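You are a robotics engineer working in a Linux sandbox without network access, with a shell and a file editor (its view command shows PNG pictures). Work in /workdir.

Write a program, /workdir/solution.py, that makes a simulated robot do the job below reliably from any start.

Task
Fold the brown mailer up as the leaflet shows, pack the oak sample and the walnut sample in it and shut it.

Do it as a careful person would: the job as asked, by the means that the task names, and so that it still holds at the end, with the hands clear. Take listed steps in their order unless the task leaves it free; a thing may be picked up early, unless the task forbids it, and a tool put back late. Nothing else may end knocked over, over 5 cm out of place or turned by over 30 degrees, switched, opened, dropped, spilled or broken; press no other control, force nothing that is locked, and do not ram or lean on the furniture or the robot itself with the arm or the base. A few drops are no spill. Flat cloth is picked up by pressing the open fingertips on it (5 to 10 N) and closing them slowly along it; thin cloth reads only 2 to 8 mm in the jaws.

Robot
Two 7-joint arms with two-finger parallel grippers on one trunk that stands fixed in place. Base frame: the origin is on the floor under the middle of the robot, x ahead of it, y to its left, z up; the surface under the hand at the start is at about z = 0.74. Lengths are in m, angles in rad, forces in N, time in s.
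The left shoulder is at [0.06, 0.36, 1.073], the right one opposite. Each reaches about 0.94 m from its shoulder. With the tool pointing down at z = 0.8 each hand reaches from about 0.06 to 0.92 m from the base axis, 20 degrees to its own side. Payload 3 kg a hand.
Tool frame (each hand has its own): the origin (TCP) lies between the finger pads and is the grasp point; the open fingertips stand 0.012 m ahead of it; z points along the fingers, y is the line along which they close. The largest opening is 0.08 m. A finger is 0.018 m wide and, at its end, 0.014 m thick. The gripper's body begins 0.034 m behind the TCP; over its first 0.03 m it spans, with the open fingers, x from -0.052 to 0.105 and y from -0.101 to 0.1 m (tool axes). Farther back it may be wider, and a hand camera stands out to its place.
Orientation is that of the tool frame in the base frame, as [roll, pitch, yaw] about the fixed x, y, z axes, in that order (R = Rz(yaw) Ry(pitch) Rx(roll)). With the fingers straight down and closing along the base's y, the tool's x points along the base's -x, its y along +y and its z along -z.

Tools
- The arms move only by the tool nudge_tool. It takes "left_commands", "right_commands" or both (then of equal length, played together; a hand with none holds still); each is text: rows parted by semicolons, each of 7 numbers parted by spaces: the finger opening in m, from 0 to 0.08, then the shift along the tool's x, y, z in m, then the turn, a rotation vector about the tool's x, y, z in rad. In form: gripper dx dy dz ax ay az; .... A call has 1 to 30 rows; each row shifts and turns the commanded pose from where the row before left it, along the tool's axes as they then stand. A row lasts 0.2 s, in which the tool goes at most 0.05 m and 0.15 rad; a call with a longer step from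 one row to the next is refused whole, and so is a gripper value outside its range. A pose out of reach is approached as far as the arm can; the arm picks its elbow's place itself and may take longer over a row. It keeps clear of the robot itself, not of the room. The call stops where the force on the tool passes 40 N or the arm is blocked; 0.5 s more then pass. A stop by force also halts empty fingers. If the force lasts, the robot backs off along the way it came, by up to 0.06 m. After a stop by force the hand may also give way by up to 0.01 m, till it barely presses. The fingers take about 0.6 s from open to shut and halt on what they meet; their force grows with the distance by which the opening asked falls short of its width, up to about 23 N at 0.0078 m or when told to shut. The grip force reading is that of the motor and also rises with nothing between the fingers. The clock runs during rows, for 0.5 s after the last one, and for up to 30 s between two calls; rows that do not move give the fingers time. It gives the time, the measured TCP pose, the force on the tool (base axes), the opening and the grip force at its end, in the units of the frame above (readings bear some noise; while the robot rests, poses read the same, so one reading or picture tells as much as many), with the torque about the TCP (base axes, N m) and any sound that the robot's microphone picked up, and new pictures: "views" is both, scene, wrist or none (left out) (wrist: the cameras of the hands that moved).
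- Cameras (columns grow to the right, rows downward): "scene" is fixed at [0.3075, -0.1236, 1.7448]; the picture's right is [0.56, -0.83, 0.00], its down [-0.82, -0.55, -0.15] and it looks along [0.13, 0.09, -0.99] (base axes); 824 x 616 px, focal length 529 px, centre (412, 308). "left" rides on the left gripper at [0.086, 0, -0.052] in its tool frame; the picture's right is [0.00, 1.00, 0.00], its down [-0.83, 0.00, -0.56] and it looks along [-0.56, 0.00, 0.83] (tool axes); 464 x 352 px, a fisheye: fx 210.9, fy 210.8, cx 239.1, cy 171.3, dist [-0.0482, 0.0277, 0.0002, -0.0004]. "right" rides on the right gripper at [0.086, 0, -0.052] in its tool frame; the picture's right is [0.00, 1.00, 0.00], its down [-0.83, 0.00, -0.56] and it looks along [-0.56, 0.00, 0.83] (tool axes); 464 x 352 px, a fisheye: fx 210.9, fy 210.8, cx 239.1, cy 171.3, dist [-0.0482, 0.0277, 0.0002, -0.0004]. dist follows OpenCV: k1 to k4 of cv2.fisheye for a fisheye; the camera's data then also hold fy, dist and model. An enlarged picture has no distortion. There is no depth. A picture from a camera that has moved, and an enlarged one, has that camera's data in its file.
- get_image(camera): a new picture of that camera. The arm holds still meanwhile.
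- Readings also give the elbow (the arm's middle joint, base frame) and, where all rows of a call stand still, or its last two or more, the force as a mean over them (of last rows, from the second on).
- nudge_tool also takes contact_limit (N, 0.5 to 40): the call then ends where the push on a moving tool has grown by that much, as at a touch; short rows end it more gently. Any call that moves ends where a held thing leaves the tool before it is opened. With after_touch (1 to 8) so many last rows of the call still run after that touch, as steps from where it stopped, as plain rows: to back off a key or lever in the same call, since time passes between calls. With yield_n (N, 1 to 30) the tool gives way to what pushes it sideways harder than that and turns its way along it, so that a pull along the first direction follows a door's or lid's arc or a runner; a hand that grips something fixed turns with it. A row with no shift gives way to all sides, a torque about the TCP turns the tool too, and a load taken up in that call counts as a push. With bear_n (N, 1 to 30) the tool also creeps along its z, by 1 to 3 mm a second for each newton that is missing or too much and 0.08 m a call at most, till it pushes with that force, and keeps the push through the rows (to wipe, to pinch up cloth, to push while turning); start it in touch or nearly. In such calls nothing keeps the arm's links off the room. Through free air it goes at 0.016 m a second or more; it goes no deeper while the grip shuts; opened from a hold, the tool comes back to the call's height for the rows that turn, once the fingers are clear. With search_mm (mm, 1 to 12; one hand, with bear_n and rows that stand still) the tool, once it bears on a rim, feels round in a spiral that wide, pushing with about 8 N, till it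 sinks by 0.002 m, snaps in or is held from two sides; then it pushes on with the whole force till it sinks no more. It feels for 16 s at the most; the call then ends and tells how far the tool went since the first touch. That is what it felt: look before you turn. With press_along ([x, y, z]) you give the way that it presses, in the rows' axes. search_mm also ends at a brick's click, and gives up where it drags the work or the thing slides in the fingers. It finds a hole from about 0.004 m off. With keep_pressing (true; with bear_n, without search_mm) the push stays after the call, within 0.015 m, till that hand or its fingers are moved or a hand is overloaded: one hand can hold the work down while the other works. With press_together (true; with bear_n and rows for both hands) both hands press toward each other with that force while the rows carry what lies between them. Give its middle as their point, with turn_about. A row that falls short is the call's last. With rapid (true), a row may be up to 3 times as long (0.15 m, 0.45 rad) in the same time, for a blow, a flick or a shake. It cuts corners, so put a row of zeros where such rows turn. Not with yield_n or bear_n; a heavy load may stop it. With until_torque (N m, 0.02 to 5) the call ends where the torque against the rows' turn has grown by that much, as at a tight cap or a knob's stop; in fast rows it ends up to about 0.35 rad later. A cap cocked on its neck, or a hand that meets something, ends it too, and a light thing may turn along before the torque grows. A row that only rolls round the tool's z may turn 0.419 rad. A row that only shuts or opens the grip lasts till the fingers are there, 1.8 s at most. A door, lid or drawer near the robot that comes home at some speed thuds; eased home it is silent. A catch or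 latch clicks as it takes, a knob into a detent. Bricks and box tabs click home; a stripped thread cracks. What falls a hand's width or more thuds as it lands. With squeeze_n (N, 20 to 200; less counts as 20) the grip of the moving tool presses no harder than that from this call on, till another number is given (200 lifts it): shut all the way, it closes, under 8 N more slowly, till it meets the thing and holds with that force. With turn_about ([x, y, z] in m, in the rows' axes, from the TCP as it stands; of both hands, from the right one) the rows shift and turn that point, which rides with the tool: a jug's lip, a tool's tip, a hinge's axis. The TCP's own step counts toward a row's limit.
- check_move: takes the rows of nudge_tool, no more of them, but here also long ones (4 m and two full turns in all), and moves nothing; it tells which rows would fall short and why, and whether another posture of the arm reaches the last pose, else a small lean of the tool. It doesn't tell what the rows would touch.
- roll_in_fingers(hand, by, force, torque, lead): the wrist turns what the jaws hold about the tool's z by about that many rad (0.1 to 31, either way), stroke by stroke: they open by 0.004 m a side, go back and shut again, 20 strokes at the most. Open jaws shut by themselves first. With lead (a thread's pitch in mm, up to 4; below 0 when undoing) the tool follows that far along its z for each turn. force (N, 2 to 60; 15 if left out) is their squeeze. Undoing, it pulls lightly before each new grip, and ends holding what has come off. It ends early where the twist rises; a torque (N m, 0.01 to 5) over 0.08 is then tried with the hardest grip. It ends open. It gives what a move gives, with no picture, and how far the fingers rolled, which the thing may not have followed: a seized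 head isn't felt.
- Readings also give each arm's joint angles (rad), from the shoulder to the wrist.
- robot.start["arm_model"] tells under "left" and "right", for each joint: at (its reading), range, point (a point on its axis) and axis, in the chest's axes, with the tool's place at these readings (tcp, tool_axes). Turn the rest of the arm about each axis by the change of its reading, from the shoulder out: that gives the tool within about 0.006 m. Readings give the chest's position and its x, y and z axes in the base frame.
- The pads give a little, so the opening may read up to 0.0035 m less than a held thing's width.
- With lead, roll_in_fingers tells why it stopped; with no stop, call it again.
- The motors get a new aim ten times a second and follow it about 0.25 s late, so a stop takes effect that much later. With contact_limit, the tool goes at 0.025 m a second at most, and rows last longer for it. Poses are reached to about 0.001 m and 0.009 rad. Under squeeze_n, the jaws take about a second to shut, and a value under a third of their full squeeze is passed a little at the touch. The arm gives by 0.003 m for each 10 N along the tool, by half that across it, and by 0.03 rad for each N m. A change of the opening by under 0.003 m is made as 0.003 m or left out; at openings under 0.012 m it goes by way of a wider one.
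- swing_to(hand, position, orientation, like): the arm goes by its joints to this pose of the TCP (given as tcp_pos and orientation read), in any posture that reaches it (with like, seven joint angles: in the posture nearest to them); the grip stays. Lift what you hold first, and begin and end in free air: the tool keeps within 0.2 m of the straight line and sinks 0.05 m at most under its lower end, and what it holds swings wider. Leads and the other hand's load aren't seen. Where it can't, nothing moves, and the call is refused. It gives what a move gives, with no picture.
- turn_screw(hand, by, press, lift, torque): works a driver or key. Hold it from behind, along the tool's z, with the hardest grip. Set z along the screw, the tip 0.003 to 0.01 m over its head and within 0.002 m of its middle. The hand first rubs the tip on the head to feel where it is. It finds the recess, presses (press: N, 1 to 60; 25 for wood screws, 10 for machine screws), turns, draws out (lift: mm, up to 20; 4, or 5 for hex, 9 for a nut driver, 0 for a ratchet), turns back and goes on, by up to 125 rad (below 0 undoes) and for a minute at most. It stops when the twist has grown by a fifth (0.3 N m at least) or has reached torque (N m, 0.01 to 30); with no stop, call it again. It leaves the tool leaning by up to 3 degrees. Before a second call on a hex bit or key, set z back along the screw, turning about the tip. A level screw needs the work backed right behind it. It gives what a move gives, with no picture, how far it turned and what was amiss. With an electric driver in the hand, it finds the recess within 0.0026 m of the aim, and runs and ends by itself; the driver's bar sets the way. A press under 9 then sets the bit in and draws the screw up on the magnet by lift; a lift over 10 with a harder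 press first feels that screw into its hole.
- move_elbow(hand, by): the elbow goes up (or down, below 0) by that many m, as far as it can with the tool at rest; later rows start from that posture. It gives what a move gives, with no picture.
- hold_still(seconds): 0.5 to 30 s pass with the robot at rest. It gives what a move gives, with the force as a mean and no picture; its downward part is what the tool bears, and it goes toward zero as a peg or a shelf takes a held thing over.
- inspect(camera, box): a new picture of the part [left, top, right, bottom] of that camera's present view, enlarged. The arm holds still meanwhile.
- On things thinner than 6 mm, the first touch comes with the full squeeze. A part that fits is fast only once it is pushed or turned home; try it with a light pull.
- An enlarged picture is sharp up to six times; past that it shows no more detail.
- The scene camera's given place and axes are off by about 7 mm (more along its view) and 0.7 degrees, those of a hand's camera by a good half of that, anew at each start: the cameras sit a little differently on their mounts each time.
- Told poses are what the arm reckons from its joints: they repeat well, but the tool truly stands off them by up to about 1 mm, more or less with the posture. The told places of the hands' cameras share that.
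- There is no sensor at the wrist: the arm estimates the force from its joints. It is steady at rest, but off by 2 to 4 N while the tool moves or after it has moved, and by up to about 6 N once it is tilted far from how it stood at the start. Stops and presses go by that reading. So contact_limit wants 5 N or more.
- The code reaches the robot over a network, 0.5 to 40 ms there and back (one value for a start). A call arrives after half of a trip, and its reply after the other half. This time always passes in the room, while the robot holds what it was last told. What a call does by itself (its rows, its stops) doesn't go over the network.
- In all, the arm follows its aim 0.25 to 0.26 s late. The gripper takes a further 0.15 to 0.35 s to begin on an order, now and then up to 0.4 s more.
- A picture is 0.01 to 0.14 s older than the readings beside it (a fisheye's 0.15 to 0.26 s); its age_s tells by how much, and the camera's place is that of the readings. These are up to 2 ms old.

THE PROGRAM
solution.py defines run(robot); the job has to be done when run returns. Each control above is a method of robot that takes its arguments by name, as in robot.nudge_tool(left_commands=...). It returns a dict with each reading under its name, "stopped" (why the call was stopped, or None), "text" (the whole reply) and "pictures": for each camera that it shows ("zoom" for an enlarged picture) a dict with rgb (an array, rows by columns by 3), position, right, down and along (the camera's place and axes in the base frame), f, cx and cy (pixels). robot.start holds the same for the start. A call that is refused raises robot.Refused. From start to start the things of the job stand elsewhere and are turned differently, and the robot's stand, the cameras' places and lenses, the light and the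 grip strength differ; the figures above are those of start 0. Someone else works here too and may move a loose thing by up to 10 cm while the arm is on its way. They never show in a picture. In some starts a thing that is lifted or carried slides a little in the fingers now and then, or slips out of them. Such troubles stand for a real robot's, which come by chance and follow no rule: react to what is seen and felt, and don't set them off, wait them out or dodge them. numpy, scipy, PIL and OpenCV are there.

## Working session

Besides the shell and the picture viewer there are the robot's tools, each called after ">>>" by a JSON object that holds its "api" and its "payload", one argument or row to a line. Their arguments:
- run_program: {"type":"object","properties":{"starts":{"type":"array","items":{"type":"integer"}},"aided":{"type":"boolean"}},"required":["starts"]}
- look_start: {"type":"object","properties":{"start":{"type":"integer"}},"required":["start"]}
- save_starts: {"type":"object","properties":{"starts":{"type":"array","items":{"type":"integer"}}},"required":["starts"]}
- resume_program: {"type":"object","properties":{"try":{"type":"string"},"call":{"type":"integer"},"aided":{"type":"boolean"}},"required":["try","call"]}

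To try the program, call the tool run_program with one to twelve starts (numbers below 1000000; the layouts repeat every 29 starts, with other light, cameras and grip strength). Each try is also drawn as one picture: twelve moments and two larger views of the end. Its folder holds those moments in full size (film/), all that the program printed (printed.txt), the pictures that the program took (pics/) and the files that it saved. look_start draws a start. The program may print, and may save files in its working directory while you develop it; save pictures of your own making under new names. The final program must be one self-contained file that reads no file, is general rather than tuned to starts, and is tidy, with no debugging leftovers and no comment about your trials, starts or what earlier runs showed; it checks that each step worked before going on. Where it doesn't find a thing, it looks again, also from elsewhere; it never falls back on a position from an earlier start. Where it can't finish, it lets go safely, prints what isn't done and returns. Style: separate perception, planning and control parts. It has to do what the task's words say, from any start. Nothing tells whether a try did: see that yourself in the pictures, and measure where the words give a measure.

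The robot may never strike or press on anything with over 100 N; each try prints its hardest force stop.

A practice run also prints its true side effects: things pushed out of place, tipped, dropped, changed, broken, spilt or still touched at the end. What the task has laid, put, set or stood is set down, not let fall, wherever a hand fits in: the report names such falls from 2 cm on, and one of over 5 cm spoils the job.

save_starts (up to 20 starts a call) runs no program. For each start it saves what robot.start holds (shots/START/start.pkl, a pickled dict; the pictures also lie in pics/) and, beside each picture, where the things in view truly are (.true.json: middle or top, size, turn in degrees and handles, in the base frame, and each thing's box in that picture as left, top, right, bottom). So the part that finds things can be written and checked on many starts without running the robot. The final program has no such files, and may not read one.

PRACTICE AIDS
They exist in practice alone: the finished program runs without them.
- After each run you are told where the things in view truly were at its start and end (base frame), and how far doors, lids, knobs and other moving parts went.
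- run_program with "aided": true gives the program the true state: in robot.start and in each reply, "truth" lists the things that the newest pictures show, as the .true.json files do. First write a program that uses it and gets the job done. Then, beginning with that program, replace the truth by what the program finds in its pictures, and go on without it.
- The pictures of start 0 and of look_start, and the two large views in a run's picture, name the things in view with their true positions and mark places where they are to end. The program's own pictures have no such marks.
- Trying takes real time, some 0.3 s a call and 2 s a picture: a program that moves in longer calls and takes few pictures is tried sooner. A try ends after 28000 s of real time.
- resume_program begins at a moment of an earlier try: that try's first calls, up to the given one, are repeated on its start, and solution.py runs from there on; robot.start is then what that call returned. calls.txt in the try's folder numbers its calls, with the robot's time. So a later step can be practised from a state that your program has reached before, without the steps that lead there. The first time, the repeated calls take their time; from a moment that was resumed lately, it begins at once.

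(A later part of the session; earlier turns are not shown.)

```bash
cd /workdir; cat src/p2_hinges.py src/p2b_scene.py; cat src/p3_paths.py
```

```text
def evidence(thing, view, panels):
    """How well these panels agree with the view: their rims should show as edges, their faces not as bench."""
    shape = thing.shape
    _, points, step = contour(thing, view, panels[shape.rim_panel])
    seen = (thing.first_hit(view.eye, points + step) > .97) & ~view.behind_gripper(points)
    warm, _, light = view.colours(points[seen, None] + np.arange(-3, 2.1)[:, None] * step[seen, None])
    contrast = np.hypot(2 * (warm[:, 2:] - warm[:, :-2]), light[:, 2:] - light[:, :-2]) @ np.array([.1, .3, .4, .2])
    on_bench = view.classes(thing.face()[panels[shape.face_panel]])[0]
    return np.nansum(np.minimum(contrast / .2, 1) - .45) - 1.5 * on_bench.sum()


def read_hinge(thing, views, hinge, angles):
    """The thing with this hinge at the one of the angles that agrees best with the views."""
    panels = thing.shape.carried_by(hinge)
    return max((thing.folded({hinge: angle}) for angle in angles),
               key=lambda guess: sum(evidence(guess, view, panels) for view in views))


def follow(thing, views, calibrate=False):
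    """The thing as it is seen near its known place and shape; None if it is not there."""
    walls = () if thing.angle("right inner wall") > 60 else ("front wall", "back wall")
    loose = [hinge for hinge in (*walls, "lid", "tuck flap") if thing.angle(hinge)]
    guesses = [thing]
    if thing.angle("back wall") > 30:
        hinge = "back wall" if walls else "lid"
        guesses.append(read_hinge(thing, views, hinge, thing.angle(hinge) + span(-12, 12, 2)))
    found = max((fit(guess, views, loose, calibrate) for guess in guesses), key=lambda fitted: support(fitted, views))
    return found if support(found, views) > .58 else None


def in_plain_view(thing, view, others):
    """Whether the thing is near enough to the camera, and not much of it is hidden."""
    rim = thing.rim()
    hidden = np.any([view.behind_gripper(rim), *(other.first_hit(view.eye, rim) < 1 for other in others)], 0)
    return hidden.mean() < .4 and np.linalg.norm(thing.frame.origin - view.eye) < 620


def find(thing, views, others=(), **options):
    """The thing as it is seen anywhere but on the others; None if it is nowhere."""
    taken = list(others)
    for _ in range(4):
        guess, score = search(thing, views, taken, **options)
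        if score < .35:
            break
        plain = [view for view in views if in_plain_view(guess, view, others)]
        half_turned = guess.at(Frame(guess.frame.origin, guess.frame.yaw + 180))
        found = plain and (follow(guess, plain) or follow(half_turned, plain))
        if found:
            return found
        taken.append(guess)
    return None


class Scene:
    """What is known of the mailer and of the samples that still lie on the bench."""

    def __init__(self, robot):
        self.robot = robot
        self.cameras = {hand: Camera() for hand in HANDS}
        self.mailer = Thing(MAILER, Frame(BENCH_HEIGHT * Z, 0))
        self.samples = []

    @property
    def height(self):
        return self.mailer.frame.origin[2]

    def set_height(self, z):
        frame = self.mailer.frame
        self.mailer = self.mailer.at(Frame(vec(*frame.origin[:2], z), frame.yaw))

    def look(self, hands=HANDS):
        reading = self.robot.hold_still(seconds=.5)
        return [View(self.robot.get_image(camera=hand)["pictures"][hand], self.cameras[hand], hand_pose(reading, hand))
                for hand in hands]

    def follow_mailer(self, views, calibrate=False):
        found = follow(self.mailer, views, calibrate)
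        self.mailer = found or self.mailer
        return bool(found)

    def find_mailer(self, views, doubtful):
        """Find the mailer near its known place or anywhere else, and read the doubtful hinges."""
        known = self.mailer
        self.read(views, *doubtful)
        found = follow(self.mailer, views) or find(self.mailer, views) or (doubtful and find(known, views))
        self.mailer = found or known
        if found:
            self.read(views, *doubtful)
        return bool(found)

    def find_samples(self, views, count):
        self.samples, model = [], Thing(SAMPLE, Frame(self.height * Z, 0))
        for _ in range(count):
            found = find(model, views, [self.mailer, *self.samples], yaws=range(0, 180, 10))
            if not found:
                return False
            self.samples.append(found)
        return True

    def besides(self, sample):
        return [other for other in self.samples if other is not sample]

    def expect(self, angles):
        self.mailer = self.mailer.folded(angles)

    def read(self, views, *hinges):
        for hinge in hinges:
            self.mailer = read_hinge(self.mailer, views, hinge, np.arange(0, 110, 2))

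    def lacking(self, folds):
        """The hinges that stand under their least angles."""
        return [hinge for hinge, (_, least) in folds.items() if self.mailer.angle(hinge) < least]


# ======================================================================================
# Planning: the hands' poses for each fold, in the mailer's frame, for a worker on the right
# ======================================================================================

MID = CARD / 2
LID_HINGE = vec(0, 57.5, 62.5)
LID, TUCK = 109.6, 53.9                     # their lengths


def ramp(x, xs, ys):
    return float(np.interp(x, xs, ys))


def leaning(angle, toward, camera):
    """The axes of a hand that leans toward one azimuth, with its camera on the side of another."""
    upright = np.c_[heading(camera), heading(camera - 90), -Z]
    return rotation(heading(toward + 90), angle) @ upright


def by_corner(point, axes, x=0, y=0, gap=0):
    """The pose that puts the spot (x, y) of the fingertips' end on the point."""
    return Way(point - axes[:, 0] * x - axes[:, 1] * y, axes, gap)


def by_back(point, axes, direction, gap=0):
    """The end of the finger's back that looks along the direction is on the point."""
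    return by_corner(point, axes, 0, (FINGER_Y + gap / 2) * np.sign(axes[:, 1] @ direction), gap)


def by_lead(point, axes, direction, gap=0):
    """The fingertip corner that stands out farthest along the direction is on the point."""
    x, y, _ = np.sign(direction @ axes)
    return by_corner(point, axes, FINGER_X * x, (FINGER_Y + gap / 2) * y, gap)


def standing(u, v, axes, gap):
    """The fingertips stand on the flat card."""
    return Way(vec(u, v, by_lead(CARD * Z, axes, -Z, gap).tip[2]), axes, gap)


def chain(hinge, outward, lengths, angles):
    """The end of a row of panels, the last one's direction and the normal of its inner face."""
    slopes = np.cumsum(angles)
    end = hinge + sum(length * (outward * cos(slope) + Z * sin(slope)) for length, slope in zip(lengths, slopes))
    return end, outward * cos(slopes[-1]) + Z * sin(slopes[-1]), Z * cos(slopes[-1]) - outward * sin(slopes[-1])


def past_edge(axes, along, turned):
    """The way in which a fingertip overlaps an edge: along the finger at first, then down the panel's face."""
    share = ramp(turned, (0, 15), (0, 1))
    return (1 - share) * axes[:, 2] - share * along


def lip(hinge, outward, length, angle, preload, lean):
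    """A finger's back presses on a free edge and lifts it by friction."""
    end, along, normal = chain(hinge, outward, [length], [angle])
    axes = leaning(lean, -90 * outward[1], 0)
    return by_back(end + MID * normal - preload * along + CARD * axes[:, 2], axes, -outward)


def side_hold(u, v=0, gap=70):
    """The open fingers pin a flat panel on the left."""
    return standing(-u, v, leaning(20, 180, 180), gap)


def wall_grip(u, z, angle, lean, gap):
    """The jaws stand round the front wall. They lean along it, as square pads can cling to the card."""
    along = vec(0, -cos(angle), sin(angle))
    return Way(vec(u, -56.5, MID) + (z - MID) * along, rotation(X, 90 - angle) @ leaning(lean, 0, 0), gap)


def nook_pose(corner, camera, clearance):
    """The shut fingertips stand just over the bench, in an inner corner of the flat blank's outline."""
    outward = vec(*np.sign(corner), 0)
    return by_lead(vec(*corner, .7) + clearance * outward, leaning(0, 0, camera), -outward)


def lookout(x, y):
    """A pose in the base frame from which the hand's camera sees the bench."""
    return Way(vec(x, y, 1080), leaning(20, 0, 180), 80)


LOOKOUTS = [(lookout(450, 300), lookout(450, -130)), (lookout(400, 420), lookout(400, -330)),
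            (lookout(600, 220), lookout(600, -200))]
CALIBRATION_POSES = [Way(vec(190, -40, 300), leaning(0, 0, -90), 80), Way(vec(190, 0, 190), leaning(15, 180, -30), 80),
                     Way(vec(150, 50, 100), leaning(0, 0, 30), 80)]
BASE_HOLD = standing(-25, 15, leaning(42, 90, -90), 0)
FRONT_HINGE, SIDE_HINGE = vec(42, -56.5, MID), vec(93.3, 0, MID)


def front_lip(angle, preload):
    return lip(FRONT_HINGE, -Y, 60.3, angle, preload, 10)


def front_push(angle, preload=5, overlap=0):
    """The finger gets under the front wall's edge and pushes it over."""
    axes = leaning(ramp(angle, (50, 100, 130, 145), (0, 33, 33, 26)), -90, 0)
    end, along, normal = chain(FRONT_HINGE, -Y, [60.3], [angle])
    on_edge = end - preload * along + overlap * axes[:, 2]
    on_face = FRONT_HINGE + ramp(angle, (75, 130), (50, 48)) * along
    share = ramp(angle, (62, 75), (0, 1))
    return by_back((1 - share) * on_edge + share * on_face - MID * normal, axes, Y)


def tuck_lip(angle, preload):
    return lip(vec(25, 227.1, MID), Y, TUCK, angle, preload, 14)


def back_chain(u, angles, length=61 + LID + TUCK):
    """A point on the back wall, lid and tuck flap, so far along them."""
    lengths = np.clip(length - vec(0, 61, 61 + LID), 0, (61, LID, TUCK))
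    return chain(vec(u, 56.5, MID), Y, lengths, angles)


def back_hook(angle, preload, overlap=11, gap=36):
    """The outer finger's pad lifts the tuck flap's edge, and the lid and back wall with it."""
    axes = leaning(10, 90, 0)
    lid, tuck = ramp(angle, (0, 12, 25), (0, 13, 20)), ramp(angle, (0, 5, 15), (17, 26, 29))
    end, _, normal = back_chain(0, (angle, lid, tuck))
    return by_corner(end - MID * normal - preload * Y + overlap * axes[:, 2], axes, 0, -gap / 2, gap)


def back_pinch(angle, gap=0):
    """The jaws hold the tuck flap while the back wall stands at this angle."""
    lid, slope = ramp(angle, (24, 70), (20, 14)), ramp(angle, (24, 60, 110), (80, 90, 104))
    end, along, _ = back_chain(0, (angle, lid, slope - angle - lid))
    return Way(end - 15 * along, leaning(90 - slope, 90, 0), gap)


def back_push(angle, preload=0):
    """The fingertips push from behind, ever nearer to the back wall's crease."""
    angles = angle, ramp(angle, (50, 110, 140, 160), (10, 14, 8, 0)), ramp(angle, (50, 110, 140), (3, 10, 0))
    lean = ramp(angle, (70, 140, 165), (28, 25, 12))
    if angle <= 90:
        end, along, normal = back_chain(15, angles)
        end = end - preload * Y + 20 * past_edge(leaning(lean, 90, -90), along, sum(angles) + lean - 85)
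    else:
        end, _, normal = back_chain(15, angles, ramp(angle, (90, 130, 160), (204.5, 94.5, 56.5)))
    axes = rotation(Y, 12) @ leaning(lean, 90, -90)
    return by_corner(end - MID * normal, axes, FINGER_X, ramp(angle, (100, 130), (0, -FINGER_Y * np.sign(axes[2, 1]))))


def back_ear(angle):
    """One open finger turns the back ear in, while the hand turns with it."""
    gap, turn = 72, min(angle, 90)
    axes = rotation(Z, -turn) @ leaning(ramp(angle, (15, 60, 100, 146), (28, 16, 16, 21)), 0, 0)
    crease = vec(89.8, ramp(angle, (0, 90, 110, 146), (62, 58.5, 59, 62.5)), ramp(angle, (90, 146), (31, 36)))
    touch = crease + ramp(angle, (90, 150), (32, 42)) * heading(-angle) + MID * heading(90 - angle)
    return Way(touch + FINGER_X * heading(-turn) - gap / 2 * heading(90 - turn), axes, gap)


def front_ear(angle):
    axes = rotation(X, ramp(angle, (0, 90, 140), (8, 0, -6))) @ leaning(17, 0, -90)
    radius, x = (ramp(angle, (0, 90), (42, 40)), -1) if angle <= 90 else (ramp(angle, (90, 146), (22, 32)), 1)
    touch = vec(89.8, -58.3, 29) + radius * heading(angle) + MID * heading(angle - 90)
    return by_corner(touch, axes, FINGER_X * x, FINGER_Y)


def lid_nudge(v):
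    """The fingers stand behind the upright tuck flap."""
    return Way(vec(40, v, 205), leaning(0, 0, -90), 0)


def side_push(outer, roll, preload, overlap, lean, gap=0, v=-2):
    """A finger's back bears on the side wall's end; roll is the sum of the two creases over the outer wall."""
    end, along, normal = chain(SIDE_HINGE + v * Y, X, (61, 6.8, 57.7), (outer, .6 * roll, .4 * roll))
    axes = leaning(lean, 180, -90)
    touch = end + ramp(outer + roll, (20, 60), (MID, -MID)) * normal - preload * along
    return by_back(touch + overlap * past_edge(axes, along, outer + roll - lean - 75), axes, -X, gap)


def side_lip(roll, preload):
    return side_push(roll / 10, roll, preload, ramp(roll, (30, 50), (CARD, 6)), 12)


def side_lift(outer):
    return side_push(outer, ramp(outer, (0, 15, 70, 91), (22, 31, 34, 40)), 0, ramp(outer, (45, 70, 91), (12, 22, 19)),
                     ramp(outer, (0, 15, 35, 65, 85), (-15, -28, -28, -10, 0)),
                     ramp(outer, (40, 86), (0, 60)), ramp(outer, (30, 80), (-2, -9)))


def side_roll(roll):
    return side_push(91, roll, 0, ramp(roll, (40, 90), (18, 6)), 0, 60, -9)


def straddle(u, z, gap, tilt=0):
    """One finger is outside the side wall, the other within the box; the hand tilts outward with the wall."""
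    turn = rotation(Y, tilt)
    return Way(SIDE_HINGE + turn @ (vec(u, -9, z) - SIDE_HINGE), turn @ leaning(0, 0, -90), gap)


def side_curl():
    """The inner finger turns the inner wall down. The jaws narrow before each descent, lest it slip off the end."""
    stages = (72, 50, 41, 48), (75, 39, 31, 42), (78, 29, 22, 36)
    return [straddle(u, z, gap) for u, high, low, gap in stages for z in (high, high, low)]


def lid_axes(angle):
    """The direction of the lid or tuck flap, by its angle from the upright, and its outer normal."""
    return vec(0, -sin(angle), cos(angle)), vec(0, cos(angle), sin(angle))


def wing_push(angle, clearance=0):
    """The front finger folds the wing while the rear one stays behind the lid."""
    along, normal = lid_axes(7)
    radius = ramp(angle, (110, 150), (41, 37))
    out = radius * cos(angle) + MID * sin(angle) + FINGER_X * sin(20)
    pad = radius * sin(angle) - MID * cos(angle) - ramp(angle, (72, 98), (FINGER_Y, 0)) - clearance
    gap = max(pad + 2.5, 0)
    tip = LID_HINGE + 58 * along + (82 + out) * X + (gap / 2 - pad) * normal
    return Way(tip, rotation(X, 7) @ leaning(70, 0, 180), gap)


BACK_STOP = by_lead(vec(-68, 58, 48), leaning(44, 150, 140), -Y, 80)


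def on_tuck(lid, tuck, distance):
    """A point of the tuck flap's outer face, so far from its crease."""
    along, normal = lid_axes(lid + tuck)
    return LID_HINGE - 15 * X + LID * lid_axes(lid)[0] + distance * along + MID * normal


def tuck_press(lid, tuck):
    """The shut fingertips bear on the tuck flap's free edge, later on its face."""
    tip = on_tuck(lid, tuck, TUCK) if lid + tuck < 90 else on_tuck(lid, tuck, TUCK - FINGER_Y) - FINGER_Y * Y
    return Way(tip, leaning(0, 0, 0), 0)


def tuck_fork(lid, tuck, lean, gap):
    """The front fingertip rests on the tuck flap, the rear one stands behind the lid."""
    edge = FINGER_Y if lid + tuck - lean < 90 else 0
    return by_corner(on_tuck(lid, tuck, 30 + edge), leaning(lean, -90, 0), 0, gap / 2 + edge, gap)


def lid_press(lid, gap=66):
    """The rear fingertip rests on the lid."""
    return by_corner(on_tuck(lid, 0, -30), leaning(32, -90, 0), 0, -gap / 2, gap)


GRIP_OFFSET, GRIP_HEIGHT = 24, 6            # a sample is held so far from its middle and its underside
CARRY_HEIGHT = 46


def stretch(points):
    """How far the right arm has to reach out."""
    return np.linalg.norm(points[..., :2] - SHOULDERS[1], axis=-1)


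def sample_grip(place, like=None, offset=GRIP_OFFSET):
    """The jaws stand round a sample, toward its nearer end or the same as before. All is in the base frame."""
    usual = np.degrees(np.arctan2(like.axes[1, 0], like.axes[0, 0])) if like else 210
    azimuth = wrap(place.yaw - usual, 180) + usual
    lean = ramp(stretch(place.origin), (NEAR_REACH - 60, NEAR_REACH - 10), (-8, 4))
    return Way(place.origin + offset * heading(azimuth) + GRIP_HEIGHT * Z, leaning(lean, azimuth, azimuth), 68)


def sample_touch(place):
    """The shut fingertips reach out to the nearest part of a sample's top. All is in the base frame."""
    shoulder = vec(*SHOULDERS[1], 0)
    spot = place.point(place.local(shoulder).clip((-36, -14, SAMPLE.thickness), (36, 14, SAMPLE.thickness)))
    azimuth = np.degrees(np.arctan2(spot[1] - shoulder[1], spot[0] - shoulder[0]))
    return by_corner(spot, leaning(40, azimuth + 180, azimuth), -FINGER_X)


def sample_carry(u, v, z, gap=0):
    return Way(vec(u, v, z), leaning(4, -90, -90), gap)
```

```bash
cd /workdir; cat dev/harness.py; cat dev/tside2.py; cat src/p5_control.py
```

```text
# ---------------------------------------------------------------- development harness
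import pickle, time, sys, os
np.set_printoptions(precision=1, suppress=True, linewidth=200)
OPT = dict(oracle=False, until=None, resume=None, dump=True, hook=None)
#OPTIONS
T0 = time.time()
class Proxy:
    def __init__(s, robot):
        s.r = robot; s.start = robot.start; s.Refused = robot.Refused; s.n = 0; s.truth = {}; s.t = 0; s.note(robot.start)
    def note(s, r):
        t = r.get('truth') or []
        if isinstance(t, dict): t = t.get('things', t)
        for a in t: s.truth[a['name']] = dict(a, n=s.n)
        s.t = r.get('time', s.t)
    def __getattr__(s, k):
        f = getattr(s.r, k)
        def g(**kw):
            if k == 'nudge_tool' and OPT.get('split') and OPT['split'][0] <= s.n <= OPT['split'][1] and 'contact_limit' not in kw and not kw.get('_'):
                rows = {a: b.split(';') for a, b in kw.items() if a.endswith('commands')}; m = OPT['split'][2]; txt = ''
                for i in range(0, len(list(rows.values())[0]), m):
                    r = g(**{**kw, **{a: ';'.join(b[i:i + m]) for a, b in rows.items()}, '_': 1, 'views': OPT.get('views', 'wrist')}); txt += r['text'] + '\n'
                    fr = s.job.scene.mailer.frame
                    print('    ', s.n, *['%s %s F%s' % (h[0], fr.local(hand_pose(r, h).tip), np.array(r[h + '_force']) @ fr.axes) for h in HANDS], ' '.join('%s=%.0f' % (short(q), a) for q, a in sorted(s.angles(0).items()) if abs(a) > 1))
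                    if r['stopped']: break
                return dict(r, text=txt)
            kw.pop('_', 0)
            r = f(**kw); s.n += 1; s.note(r)
            if r.get('stopped') and 'as much as' not in r['stopped'] and 'left the tool' not in r['stopped'] or 'out of reach' in r['text']:
                fr = s.job.scene.mailer.frame
                print('   stop', s.n, (r['stopped'] or '')[:90], *['%s %s F%s q%s' % (h[0], fr.local(hand_pose(r, h).tip), np.array(r[h + '_force']) @ fr.axes, np.array(r[h + '_joint angles'])) for h in HANDS])
            elif r.get('stopped') and 'left the tool' in r['stopped'] and s.job.way_back: print('   lost', s.n, r['stopped'][:90])
            odd = [l for l in r['text'].split('\n') if not l.startswith(('time', 'left_', 'right_', 'chest', 'left joints', 'right joints', 'truth', 'stops so', 'stopped'))]
            if odd and k != 'get_image' and not r.get('stopped'): print('   note', s.n, ' | '.join(odd)[:200])
            return r
        return g
    def angles(s, age=99999):
        return {k[13:].replace('lid wing', 'wing'): a['now'] for k, a in s.truth.items() if 'now' in a and 'mailer' in k and s.n - a['n'] <= age}
    def frame(s):
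        m = s.truth.get('brown mailer')
        if not m: return None
        a = [(0, 0)]; b = [m['centre'][:2]]
        for k, p in MAILER.panels.items():
            t = s.truth.get('brown mailer ' + k.replace(' wing', ' lid wing'))
            if t and s.n - t['n'] < 3 and p.pivot and (p.parent == 'base' or t['pivot'][2] < .7425):
                v = {'ear': 87.8 * np.sign(p.outline[0][1]), 'ing': 170.8}.get(k[-3:], p.pivot[1]); a.append((p.pivot[0], v)); b.append(t['pivot'][:2])
        a = np.array(a, float); b = np.array(b) * 1e3; yaw = m['yaw']
        if len(a) > 2:
            A = a - a.mean(0); B = b - b.mean(0); yaw = np.degrees(np.arctan2((A[:, 0] * B[:, 1] - A[:, 1] * B[:, 0]).sum(), (A * B).sum()))
        return Frame(vec(*(b.mean(0) - rotation(Z, yaw)[:2, :2] @ a.mean(0)), 740.3), yaw)
def short(k): return k if k == 'lid' else ''.join(w[0] for w in k.split())
def pack(views): return [({k: v for k, v in w.picture.items() if k != 'truth'}, np.r_[w.camera.shift, w.camera.tilt], w.camera.tint.copy(), tuple(w.hand)) for w in views]
def drop_hook(job, P, plan):
    """plan: list of (u, z) thresholds or None, one for each insertion"""
    mv, ins, cur = job.rig.move, job.insert, [None]
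    def insert(s):
        cur[0] = plan.pop(0) if plan else None; return ins(s)
    def move(paths, step=40, carrying=False, **k):
        if cur[0] and carrying and job.way_back:
            rows = job.rig.rows(paths, 5)['right']; loc = [job.scene.mailer.frame.local(w.tip) for w in rows]
            hit = [i for i, p in enumerate(loc) if p[0] < cur[0][0] and abs(p[1]) < 60 and cur[0][1] < p[2] < cur[0][2]]
            if hit:
                cur[0] = None; mv({'right': rows[:hit[0] + 1:4] + [rows[hit[0]]]}, step, True); job.rig.release('right', 58); mv({'right': [job.rig.aim['right'].up(10)]})
                print('   DROP at', loc[hit[0]]); raise Trouble('dropped')
        return mv(paths, step, carrying, **k)
    job.rig.move, job.insert = move, insert
def fault_hook(job, P, share, seed=None):
    """abort the first attempt of some steps at a random move"""
    rng = np.random.default_rng(seed or int(abs(P.start['left_tcp_pos'][0] * 1e5 + P.start['left_tcp_pos'][1] * 1e7)))
    mv, att, left = job.rig.move, job.attempt, [None]
    counts = dict([('make', 9), ('lay', 6), ('fold the front', 12), ('raise', 10), ('fold the back', 16), ('fold the right e', 9), ('fold the left e', 9), ('roll', 24), ('pack', 13), ('fold', 12), ('shut', 10)])
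    def attempt(title, step):
        n = next((c for k, c in counts.items() if title.startswith(k)), 0)
        left[0] = int(rng.integers(1, n + 1)) if n and rng.random() < share and any(title.startswith(k) for k in OPT.get('only', [''])) else None
        return att(title, step)
    def move(paths, step=40, *a, **k):
        if left[0] is not None:
            left[0] -= 1
            if left[0] <= 0 and 'contact_limit' not in k:
                left[0] = None; rows = job.rig.rows(paths, step); n = len(next(iter(rows.values()))); m = int(rng.integers(1, n + 1))
                mv({h: w[:m] for h, w in rows.items()}, 45, *a, **k)
                for h in HANDS: job.rig.settle(h)
                import traceback; fr = [f for f in traceback.extract_stack() if f.name not in ('move', 'press', 'carry', 'set_gap', 'release')][-1]
                print('   FAULT', P.n, fr.name, (fr.line or str(fr.lineno))[:70], 'row %d/%d' % (m, n)); raise Trouble('injected')
        return mv(paths, step, *a, **k)
    job.rig.move, job.attempt = move, attempt
def seat_log(job, P):
    bear, wait = job.bear_on_side_wall, job.rig.wait
    def logged(gap, force, dwell, *a):
        def w(seconds):
            wait(seconds); h = job.hands.worker; job.rig.robot.get_image(camera=h); fr = job.scene.mailer.frame
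            print('   bear', P.n, gap, 'aim %.1f at %s F%s w%.1f' % (job.hands.here(h).tip[2], fr.local(job.rig.measured(h).tip), np.array(job.rig.reading[h + '_force']) @ fr.axes, job.rig.width(h)), job.rig.clicks, ' '.join('%s=%.0f' % (short(k), v) for k, v in P.angles(1).items() if h in k and 'wall' in k or k in ('front wall', 'back wall')))
        job.rig.wait = w
        try: bear(gap, force, dwell, *a)
        finally: job.rig.wait = wait
    job.bear_on_side_wall = logged
def run(robot):
    P = Proxy(robot)
    if OPT['resume']:
        S = pickle.load(open(OPT['resume'], 'rb')); P.start = {**S['start'], **robot.start}; P.n = S['n']; P.truth = S['truth']
    job = P.job = Job(P); sc = job.scene; cur = ['']; skip = 0
    if OPT['resume']:
        skip = S['index']; sc.mailer = Thing(MAILER, Frame(*S['frame']), S['angles']); sc.samples = [Thing(SAMPLE, Frame(*f)) for f in S['samples']]
        for h in HANDS: m, sc.cameras[h].tint = OPT.get('cams', S['cams'])[h]; sc.cameras[h].shift, sc.cameras[h].tilt = np.array(m[:3]), np.array(m[3:]); job.rig.aim[h] = Way(*S['aim'][h]) if S['aim'] else job.rig.aim[h]
        job.bench = Bench.__new__(Bench); job.bench.__dict__.update(S['bench']); job.__dict__.update(S['job'])
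    look = sc.look
    def logged_look(hands=HANDS):
        v = look(hands); f = P.frame()
        if OPT['dump']: pickle.dump(dict(views=pack(v), truth=dict(P.truth), n=P.n, frame=f and tuple(f), angles=P.angles(), fresh=P.angles(2), step=cur[0], est=(tuple(sc.mailer.frame), sc.mailer.angles)), open('look_%03d.pkl' % P.n, 'wb'))
        if OPT['oracle']: sc.expect({k: a for k, a in P.angles(2).items() if k in MAILER.panels})
        return v
    sc.look = logged_look
    def err():
        f = P.frame()
        return '' if f is None else 'err %s %.1f' % (f.local(sc.mailer.frame.origin), wrap(sc.mailer.frame.yaw - f.yaw))
    fm = sc.follow_mailer
    def logged_follow(views, *a, **k):
        ok = fm(views, *a, **k); sp = support(sc.mailer, views); f = P.frame()
        if OPT.get('verbose', 1) or not ok or sp < .72 or (f and f.distance(sc.mailer.frame) > 2.5): print('   follow', P.n, ok, 'sup %.2f' % sp, err())
        return ok
    sc.follow_mailer = logged_follow
    global follow
    fo = follow
    def logged_f(thing, views, *a, **k):
        r = fo(thing, views, *a, **k)
        if thing.shape is SAMPLE:
            t = r or fit(thing, views); best = min([(np.linalg.norm(t.frame.origin[:2] - np.array(q['centre'][:2]) * 1e3), k, q) for k, q in P.truth.items() if 'sample' in k] or [(0, '', dict(centre=[0, 0], yaw=0))], key=lambda z: z[0])
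            if OPT.get('verbose', 1) or not r or best[0] > 4: print('   sample', P.n, bool(r), 'sup %.2f' % support(t, views), best[1][:3], t.frame.origin[:2] - np.array(best[2]['centre'][:2]) * 1e3, '%.1f' % wrap(t.frame.yaw - best[2]['yaw'], 90))
        elif not r: print('   (fit sup %.2f)' % support(fit(thing, views), views))
        return r
    follow = logged_f
    rd = sc.read
    def logged_read(views, *hinges):
        for hinge in hinges:
            rd(views, hinge); got = sc.mailer.angle(hinge); true = P.angles().get(hinge)
            if OPT.get('verbose', 1) or true is None or abs(got - true) > 7: print('   read', P.n, hinge, '%.0f' % got, 'true', true, '' if hinge in P.angles(2) else '(old)')
            if OPT['oracle'] and hinge in P.angles(2): sc.expect({hinge: true})
    sc.read = logged_read
    steps = list(job.steps()); job.steps = lambda: steps[skip:]; att = job.attempt; index = [skip]
    def logged_attempt(title, *a):
        cur[0] = title; ok = att(title, *a); index[0] += 1
        print('%s n%d t%.0f real%.0f %s at %s %s |' % (title, P.n, P.t, time.time() - T0, ok, place_of(sc.mailer.frame), err()), ' '.join('%s=%.0f' % (short(k), a) for k, a in sorted(P.angles().items()) if abs(a) > 1))
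        if title.startswith(('pack', 'shut')) and P.frame(): print('   samples', *['%s %s %.0f' % (k[:3], sc.mailer.frame.local(np.array(q['centre']) * 1e3), wrap(q['yaw'] - sc.mailer.frame.yaw - 90, 180)) for k, q in P.truth.items() if 'sample' in k])
        if title.startswith('choose'): print('   places', job.flat_place, job.box_place, [place_of(s.frame) for s in sc.samples])
        if title.startswith('calib'): print('   mounts', *[np.r_[c.shift, c.tilt] * (1, 1, 1, 1e3, 1e3, 1e3) for c in sc.cameras.values()], 'z', sc.height)
        sys.stdout.flush()
        if ok: pickle.dump(dict(start={k: P.start[k] for k in ('arm_model', 'chest axes', 'chest position')}, n=P.n, truth=P.truth, index=index[0], frame=tuple(sc.mailer.frame), angles=sc.mailer.angles,
            samples=[tuple(s.frame) for s in sc.samples], cams={h: (np.r_[c.shift, c.tilt], c.tint) for h, c in sc.cameras.items()}, aim={h: tuple(w) for h, w in job.rig.aim.items()}, bench=job.bench.__dict__ if job.bench else {},
            job={k: v for k, v in job.__dict__.items() if isinstance(v, (int, float, bool, np.ndarray, list, set, dict))}), open('state_%03d.pkl' % P.n, 'wb'))
        if OPT['until'] and title.startswith(OPT['until']): raise SystemExit
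        return ok
    job.attempt = logged_attempt
    if OPT['hook']: OPT['hook'](job, P)
    if OPT.get('seat'): seat_log(job, P)
    if OPT.get('drops'): drop_hook(job, P, OPT['drops'])
    if OPT.get('faults'): fault_hook(job, P, OPT['faults'], OPT.get('seed'))
    try: job.run()
    except SystemExit: pass
def wing_log(job, P):
    ka = job.keep_at
    def keep_at(*a, **k):
        job.scene.look(); print('   before keep_at', P.n, place_of(job.scene.mailer.frame), {q: v for q, v in P.angles(2).items() if 'wing' in q})
        ka(*a, **k)
        job.scene.look(); print('   after keep_at', P.n, place_of(job.scene.mailer.frame), {q: v for q, v in P.angles(2).items() if 'wing' in q})
        if OPT.get('stop_after_keep'): raise SystemExit
    job.keep_at = keep_at
def roll_log(job, P, aborts):
    """print the truth after the moves of the roll; aborts: for each attempt, the tag after which to give up"""
    import traceback
    roll, mv = job.roll_side_wall, job.hands.move; st = dict(on=False)
    def show(tag, age=1):
        h = job.hands.worker; P.get_image(camera=h); a = P.angles(age)
        return '%s:%s' % (tag, '/'.join('%.0f' % a.get('%s %s' % (h, k), np.nan) for k in SIDE_HINGES[:3]))
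    def r(side):
        st.update(on=True, ab=aborts.pop(0) if aborts else None, out=['was %s est %s' % tuple('/'.join('%.0f' % f('%s %s' % (word(side), k)) for k in SIDE_HINGES[:3]) for f in (lambda k: P.angles().get(k, 0), job.scene.mailer.angle))])
        try: return roll(side)
        finally: print('   roll', side, P.n, *st['out'], 'bw', P.angles().get('back wall')); st['on'] = False
    def m(work=(), *a, **k):
        mv(work, *a, **k)
        if st['on'] and work:
            w = work[-1]; fn = traceback.extract_stack()[-2].name
            tag = {('raise_side_wall', 48): 'astride', ('catch_side_wall', 48): 'catch', ('roll_side_wall', 36): 'curl', ('roll_side_wall', 14): 'shut'}.get((fn, round(w.gap))) or (fn == 'raise_side_wall' and w.gap == 60 and ('lift' if w.tip[2] > 80 else 'rolled'))
            if tag:
                st['out'].append(show(tag))
                if tag == st['ab']: raise Trouble('injected')
    job.roll_side_wall, job.hands.move = r, m
import sys,time; sys.path.insert(0,'/workdir/dev')
from replay import *
SPRUNG=[(0,0,0),(5,14,5),(18,26,2),(33,33,4),(48,56,10),(50,56,42),(90,80,98)]
def test(tag,m,V,s,T=None):
    H=[f'{s} {k}' for k in F.SIDE_HINGES[:3]]; t=time.time()
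    G=[F.fit(m.folded(dict(zip(H,x))),V,['front wall','back wall','lid']) for x in SPRUNG]; S=[F.support(g,V) for g in G]; k=int(np.argmax(S))
    print(tag,np.round(np.array(S)*100).astype(int),SPRUNG[k],'err %.1f'%G[k].frame.distance(T.frame) if T else F.place_of(G[k].frame),'%.1fs'%(time.time()-t),flush=True)
for f in sorted(glob.glob('/workdir/runs/129_start1458/look_*.pkl')):
    D=get(f); V=D['V']
    if len(V)<2 or abs(V[0].hand.tip[2]-1080)>4 or abs(V[1].hand.tip[2]-1080)>4: continue
    s='right' if 'right' in D['step'] else 'left'
    test((D['n'],[round(D['angles'].get(f'{s} {k}',-1)) for k in F.SIDE_HINGES[:3]]),D['E'].at(D['T'].frame) if D['n']==395 else D['E'],V,s,D['T'])
A={"front wall":82,"back wall":85,"lid":13,"tuck flap":2,**{f"{s} {e} ear":83 for s in("left","right") for e in("front","back")}}
for d,n0,ns in (('122_start1458',242,(242,275,309,343,409)),('122_start1467',200,(233,))):
    R=Run(d); R.sc.expect(A); R.sc.find_mailer([R.view(n0),R.view(n0+1)],[])
    for n in ns:
        if n in R.B: test((d,n),R.sc.mailer,[R.view(n),R.view(n+1)],'right')


# ======================================================================================
# Control
# ======================================================================================

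STIFFNESS = 3.3                             # N for each mm by which a hand is held off its aim
SAFE_HEIGHT = 320                           # over the bench, and clear of the upright lid


class Rig:
    """Moves the hands through poses in the base frame."""

    def __init__(self, robot):
        self.robot, self.reading, self.clicks = robot, robot.start, 0
        self.aim = {hand: self.measured(hand) for hand in HANDS}

    def measured(self, hand):
        return hand_pose(self.reading, hand)

    def width(self, hand):
        return self.measured(hand).gap

    def lift_force(self, hand):
        return self.reading[hand + "_force"][2]

    def settle(self, hand):
        """After a stop, a swing or a release, the robot goes on from where the hand stands."""
        self.aim[hand] = self.measured(hand).grip(self.aim[hand].gap)

    def call(self, control, **arguments):
        try:
            self.reading = control(**arguments)
        except self.robot.Refused as refusal:
            raise Trouble(f"the robot refused: {refusal}")
        sounds = [line for line in self.reading["text"].splitlines() if line.startswith("heard")]
        self.clicks += sum(line.count("click") for line in sounds)
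        return self.reading["stopped"]

    def rows(self, paths, step):
        """The paths cut into rows of equal count; None in a path, or its end, holds that hand still."""
        rows = {hand: [self.aim[hand]] for hand in paths}
        for index in range(max(map(len, paths.values()))):
            legs = {}
            for hand, path in paths.items():
                a = rows[hand][-1]
                b = path[index] if index < len(path) and path[index] is not None else a
                legs[hand] = a, b, turn_between(a.axes, b.axes)
            count = max(max(np.linalg.norm(b.back(TIP).tip - a.back(TIP).tip) / step, np.linalg.norm(turn) / .135)
                        for a, b, turn in legs.values())
            for hand, (a, b, turn) in legs.items():
                for share in np.linspace(0, 1, max(int(np.ceil(count - 1e-6)), 1) + 1)[1:]:
                    axes = a.axes @ Rotation.from_rotvec(turn * share).as_matrix()
                    rows[hand].append(Way(a.tip + share * (b.tip - a.tip), axes, b.gap))
        return {hand: ways[1:] for hand, ways in rows.items()}

    def commands(self, hand, ways):
        lines = []
        for a, b in zip([self.aim[hand], *ways], ways):
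            shift = (b.back(TIP).tip - a.back(TIP).tip) @ a.axes
            lines.append(" ".join(f"{x:.6f}" for x in (b.gap / 1000, *shift / 1000, *turn_between(a.axes, b.axes))))
        return ";".join(lines)

    def move(self, paths, step=40, carrying=False, roughly=False, **options):
        """Follow the paths, by at most step a row; roughly, they may fall short.

        Slow work goes on after a single jolt, and, unless carrying, after a card has slipped out of the jaws.
        """
        rows, jolted = self.rows(paths, step), False
        while any(rows.values()):
            stop = self.call(self.robot.nudge_tool, **options,
                             **{hand + "_commands": self.commands(hand, ways[:30]) for hand, ways in rows.items()})
            if stop:
                rest = self.take_up(rows, stop)
                close = all(np.linalg.norm(ways[0].tip - self.aim[hand].tip) < 20 for hand, ways in rest.items())
                if "passed its limit" in stop and close and not jolted:
                    jolted = True
                elif carrying or "left the tool" not in stop:
                    raise Trouble(stop)
                rows = self.rows(rest, 40)
                continue
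            for hand, ways in rows.items():
                self.aim[hand], rows[hand] = ways[:30][-1], ways[30:]
            if "out of reach" in self.reading["text"]:
                for hand in rows:
                    self.settle(hand)
                if roughly:
                    return
                raise Trouble("a pose was out of reach")

    def take_up(self, rows, stop):
        """Aim at where a stop has left the hands, and give what remains of their paths."""
        done = int(stop.split("row")[1].split()[0].strip(":,")) - 1 if "row" in stop else 0
        rest = {hand: rows[hand][done:] if hand in rows else [self.aim[hand]] for hand in HANDS}
        self.aim = {hand: self.measured(hand).grip(ways[0].gap) for hand, ways in rest.items()}
        return rest

    def set_gap(self, hand, gap):
        self.move({hand: [self.aim[hand].grip(gap)] * 4})

    def release(self, hand, gap):
        self.set_gap(hand, gap)
        self.settle(hand)

    def swing(self, hand, way, joints):
        stop = self.call(self.robot.swing_to, hand=hand, position=(way.back(TIP).tip / 1000).tolist(),
                         orientation=Rotation.from_matrix(way.axes).as_euler("xyz").tolist(), like=joints.tolist())
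        self.settle(hand)
        if stop:
            raise Trouble(stop)

    def press(self, hand, way, force):
        """Come down slowly from just above the pose till the fingertips push with this force."""
        idle, depth = self.lift_force(hand), force / STIFFNESS
        self.move({hand: [way.up(-depth)]}, step=2)
        felt = self.lift_force(hand) - idle
        if felt < 1:
            raise Trouble("the fingers met nothing")
        if felt < force - 4:
            self.move({hand: [way.up(-depth - (force - felt) / STIFFNESS)]}, step=2)

    def feel(self, hand, way, step, **options):
        """Go toward the pose, but no farther than to a touch. Tells whether there was one."""
        try:
            self.move({hand: [way]}, step, contact_limit=8, **options)
        except Trouble as stop:
            if "as much as was asked" not in str(stop):
                raise
            return True
        return False

    def wait(self, seconds):
        self.call(self.robot.hold_still, seconds=seconds)


class Hands:
    """Moves a working hand and a holding one in the mailer's frame.

    All poses are written for a worker on the right, and mirrored when the left hand works.
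    """

    def __init__(self, robot, scene):
        self.rig, self.scene = Rig(robot), scene
        self.arms = {hand: Arm(robot.start, hand) for hand in HANDS}
        self.on_wall = False
        self.assign(1)

    def assign(self, side):
        self.side = side
        self.holder, self.worker = HANDS[::side]

    def placed(self, way):
        return self.scene.mailer.frame.out(way.on_side(self.side))

    def here(self, hand):
        return self.scene.mailer.frame.into(self.rig.aim[hand]).on_side(self.side)

    def move(self, work=(), hold=(), step=40, **options):
        paths = {self.worker: work, self.holder: hold}
        self.rig.move({hand: [way and self.placed(way) for way in path] for hand, path in paths.items() if path},
                      step, **options)

    def swing(self, hand, way, later=(), elbow=.3):
        """Swing to a pose in the base frame, in a posture that suits the later ones."""
        self.rig.swing(hand, way, self.arms[hand].prepare(way, later or [way], elbow))

    def lift(self, z):
        """Both hands go straight up to this height over the bench."""
        paths = {hand: [aim.up(self.scene.height + z - aim.tip[2])] for hand, aim in self.rig.aim.items()
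                 if aim.tip[2] < self.scene.height + z - 20}
        if paths:
            self.rig.move(paths, roughly=True)

    def go_to(self, ways):
        """Both hands swing to poses in the base frame, first the one that makes room for the other."""
        self.lift(SAFE_HEIGHT)
        left_first = ways[0].tip[1] - self.rig.aim["right"].tip[1] > self.rig.aim["left"].tip[1] - ways[1].tip[1]
        for hand, way in list(zip(HANDS, ways))[::1 if left_first else -1]:
            if np.linalg.norm(way.tip - self.rig.aim[hand].tip) > 10:
                self.swing(hand, way)

    def give_way(self, y):
        """The left hand looks on from well to the left of this y, so that the right one can work alone."""
        self.lift(SAFE_HEIGHT)
        self.go_to((lookout(430, y + 300), self.rig.aim["right"]))

    def aside(self, hand, way):
        """The pose high over this one, and out at the hand's own side of the mailer."""
        side, (u, v, z) = 1 if hand == self.worker else -1, way.tip
        return way._replace(tip=vec(side * max(side * u, 190), v, max(z, SAFE_HEIGHT)))

    def stand_clear(self):
        paths = {}
        for hand in HANDS:
            way = self.here(hand)
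            aside = self.aside(hand, way)
            if np.linalg.norm(aside.tip - way.tip) > 20:
                paths[hand] = [way.up(aside.tip[2] - way.tip[2]), aside]
        if paths:
            self.move(paths.get(self.worker), paths.get(self.holder), roughly=True)

    def enter(self, side, work=(), hold=(), later=(), elbow=.8):
        """Swing the hands into their postures out at the sides, and follow the paths in from there."""
        self.assign(side)
        self.stand_clear()
        for hand, path, ahead in ((self.worker, work, later), (self.holder, hold, ())):
            if path:
                ways = [self.placed(way) for way in (path[-1], *ahead)]
                self.swing(hand, self.placed(self.aside(hand, path[0])), ways, elbow)
        self.move(work, hold)

    def press(self, way, force):
        self.rig.press(self.holder, self.placed(way), force)

    def pinch_wall(self, hand):
        self.rig.set_gap(hand, 0)
        if not 1 < self.rig.width(hand) < 8:
            raise Trouble("the front wall is not between the jaws")

    def take_wall(self, grip):
        """The holder shuts its jaws on the front wall and pushes the mailer down on the bench."""
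        self.move(hold=[grip.back(38).shifted(v=-6), grip], step=15)
        self.on_wall, grip = True, grip.grip(0)
        self.pinch_wall(self.holder)
        self.move(hold=[grip.up(-2), grip.up(-5)], step=2)

    def leave_wall(self):
        self.rig.settle(self.holder)
        self.rig.release(self.holder, 70)
        self.on_wall, way = False, self.here(self.holder).shifted(v=-26)
        self.move(hold=[way, way.back(36), way.back(45).shifted(v=-44)], step=20)

    def back_off(self):
        """Let go of whatever is held, and draw both hands back along their fingers."""
        for hand in (self.worker, self.holder):
            self.rig.settle(hand)
            if hand == self.holder and self.on_wall:
                self.leave_wall()
            elif self.here(hand).tip[2] < SAFE_HEIGHT - 60:
                if self.rig.width(hand) > self.rig.aim[hand].gap + 1:
                    self.rig.release(hand, min(self.rig.width(hand) + 12, 80))
                self.rig.move({hand: [self.rig.aim[hand].back(55)]}, step=15, roughly=True)
```

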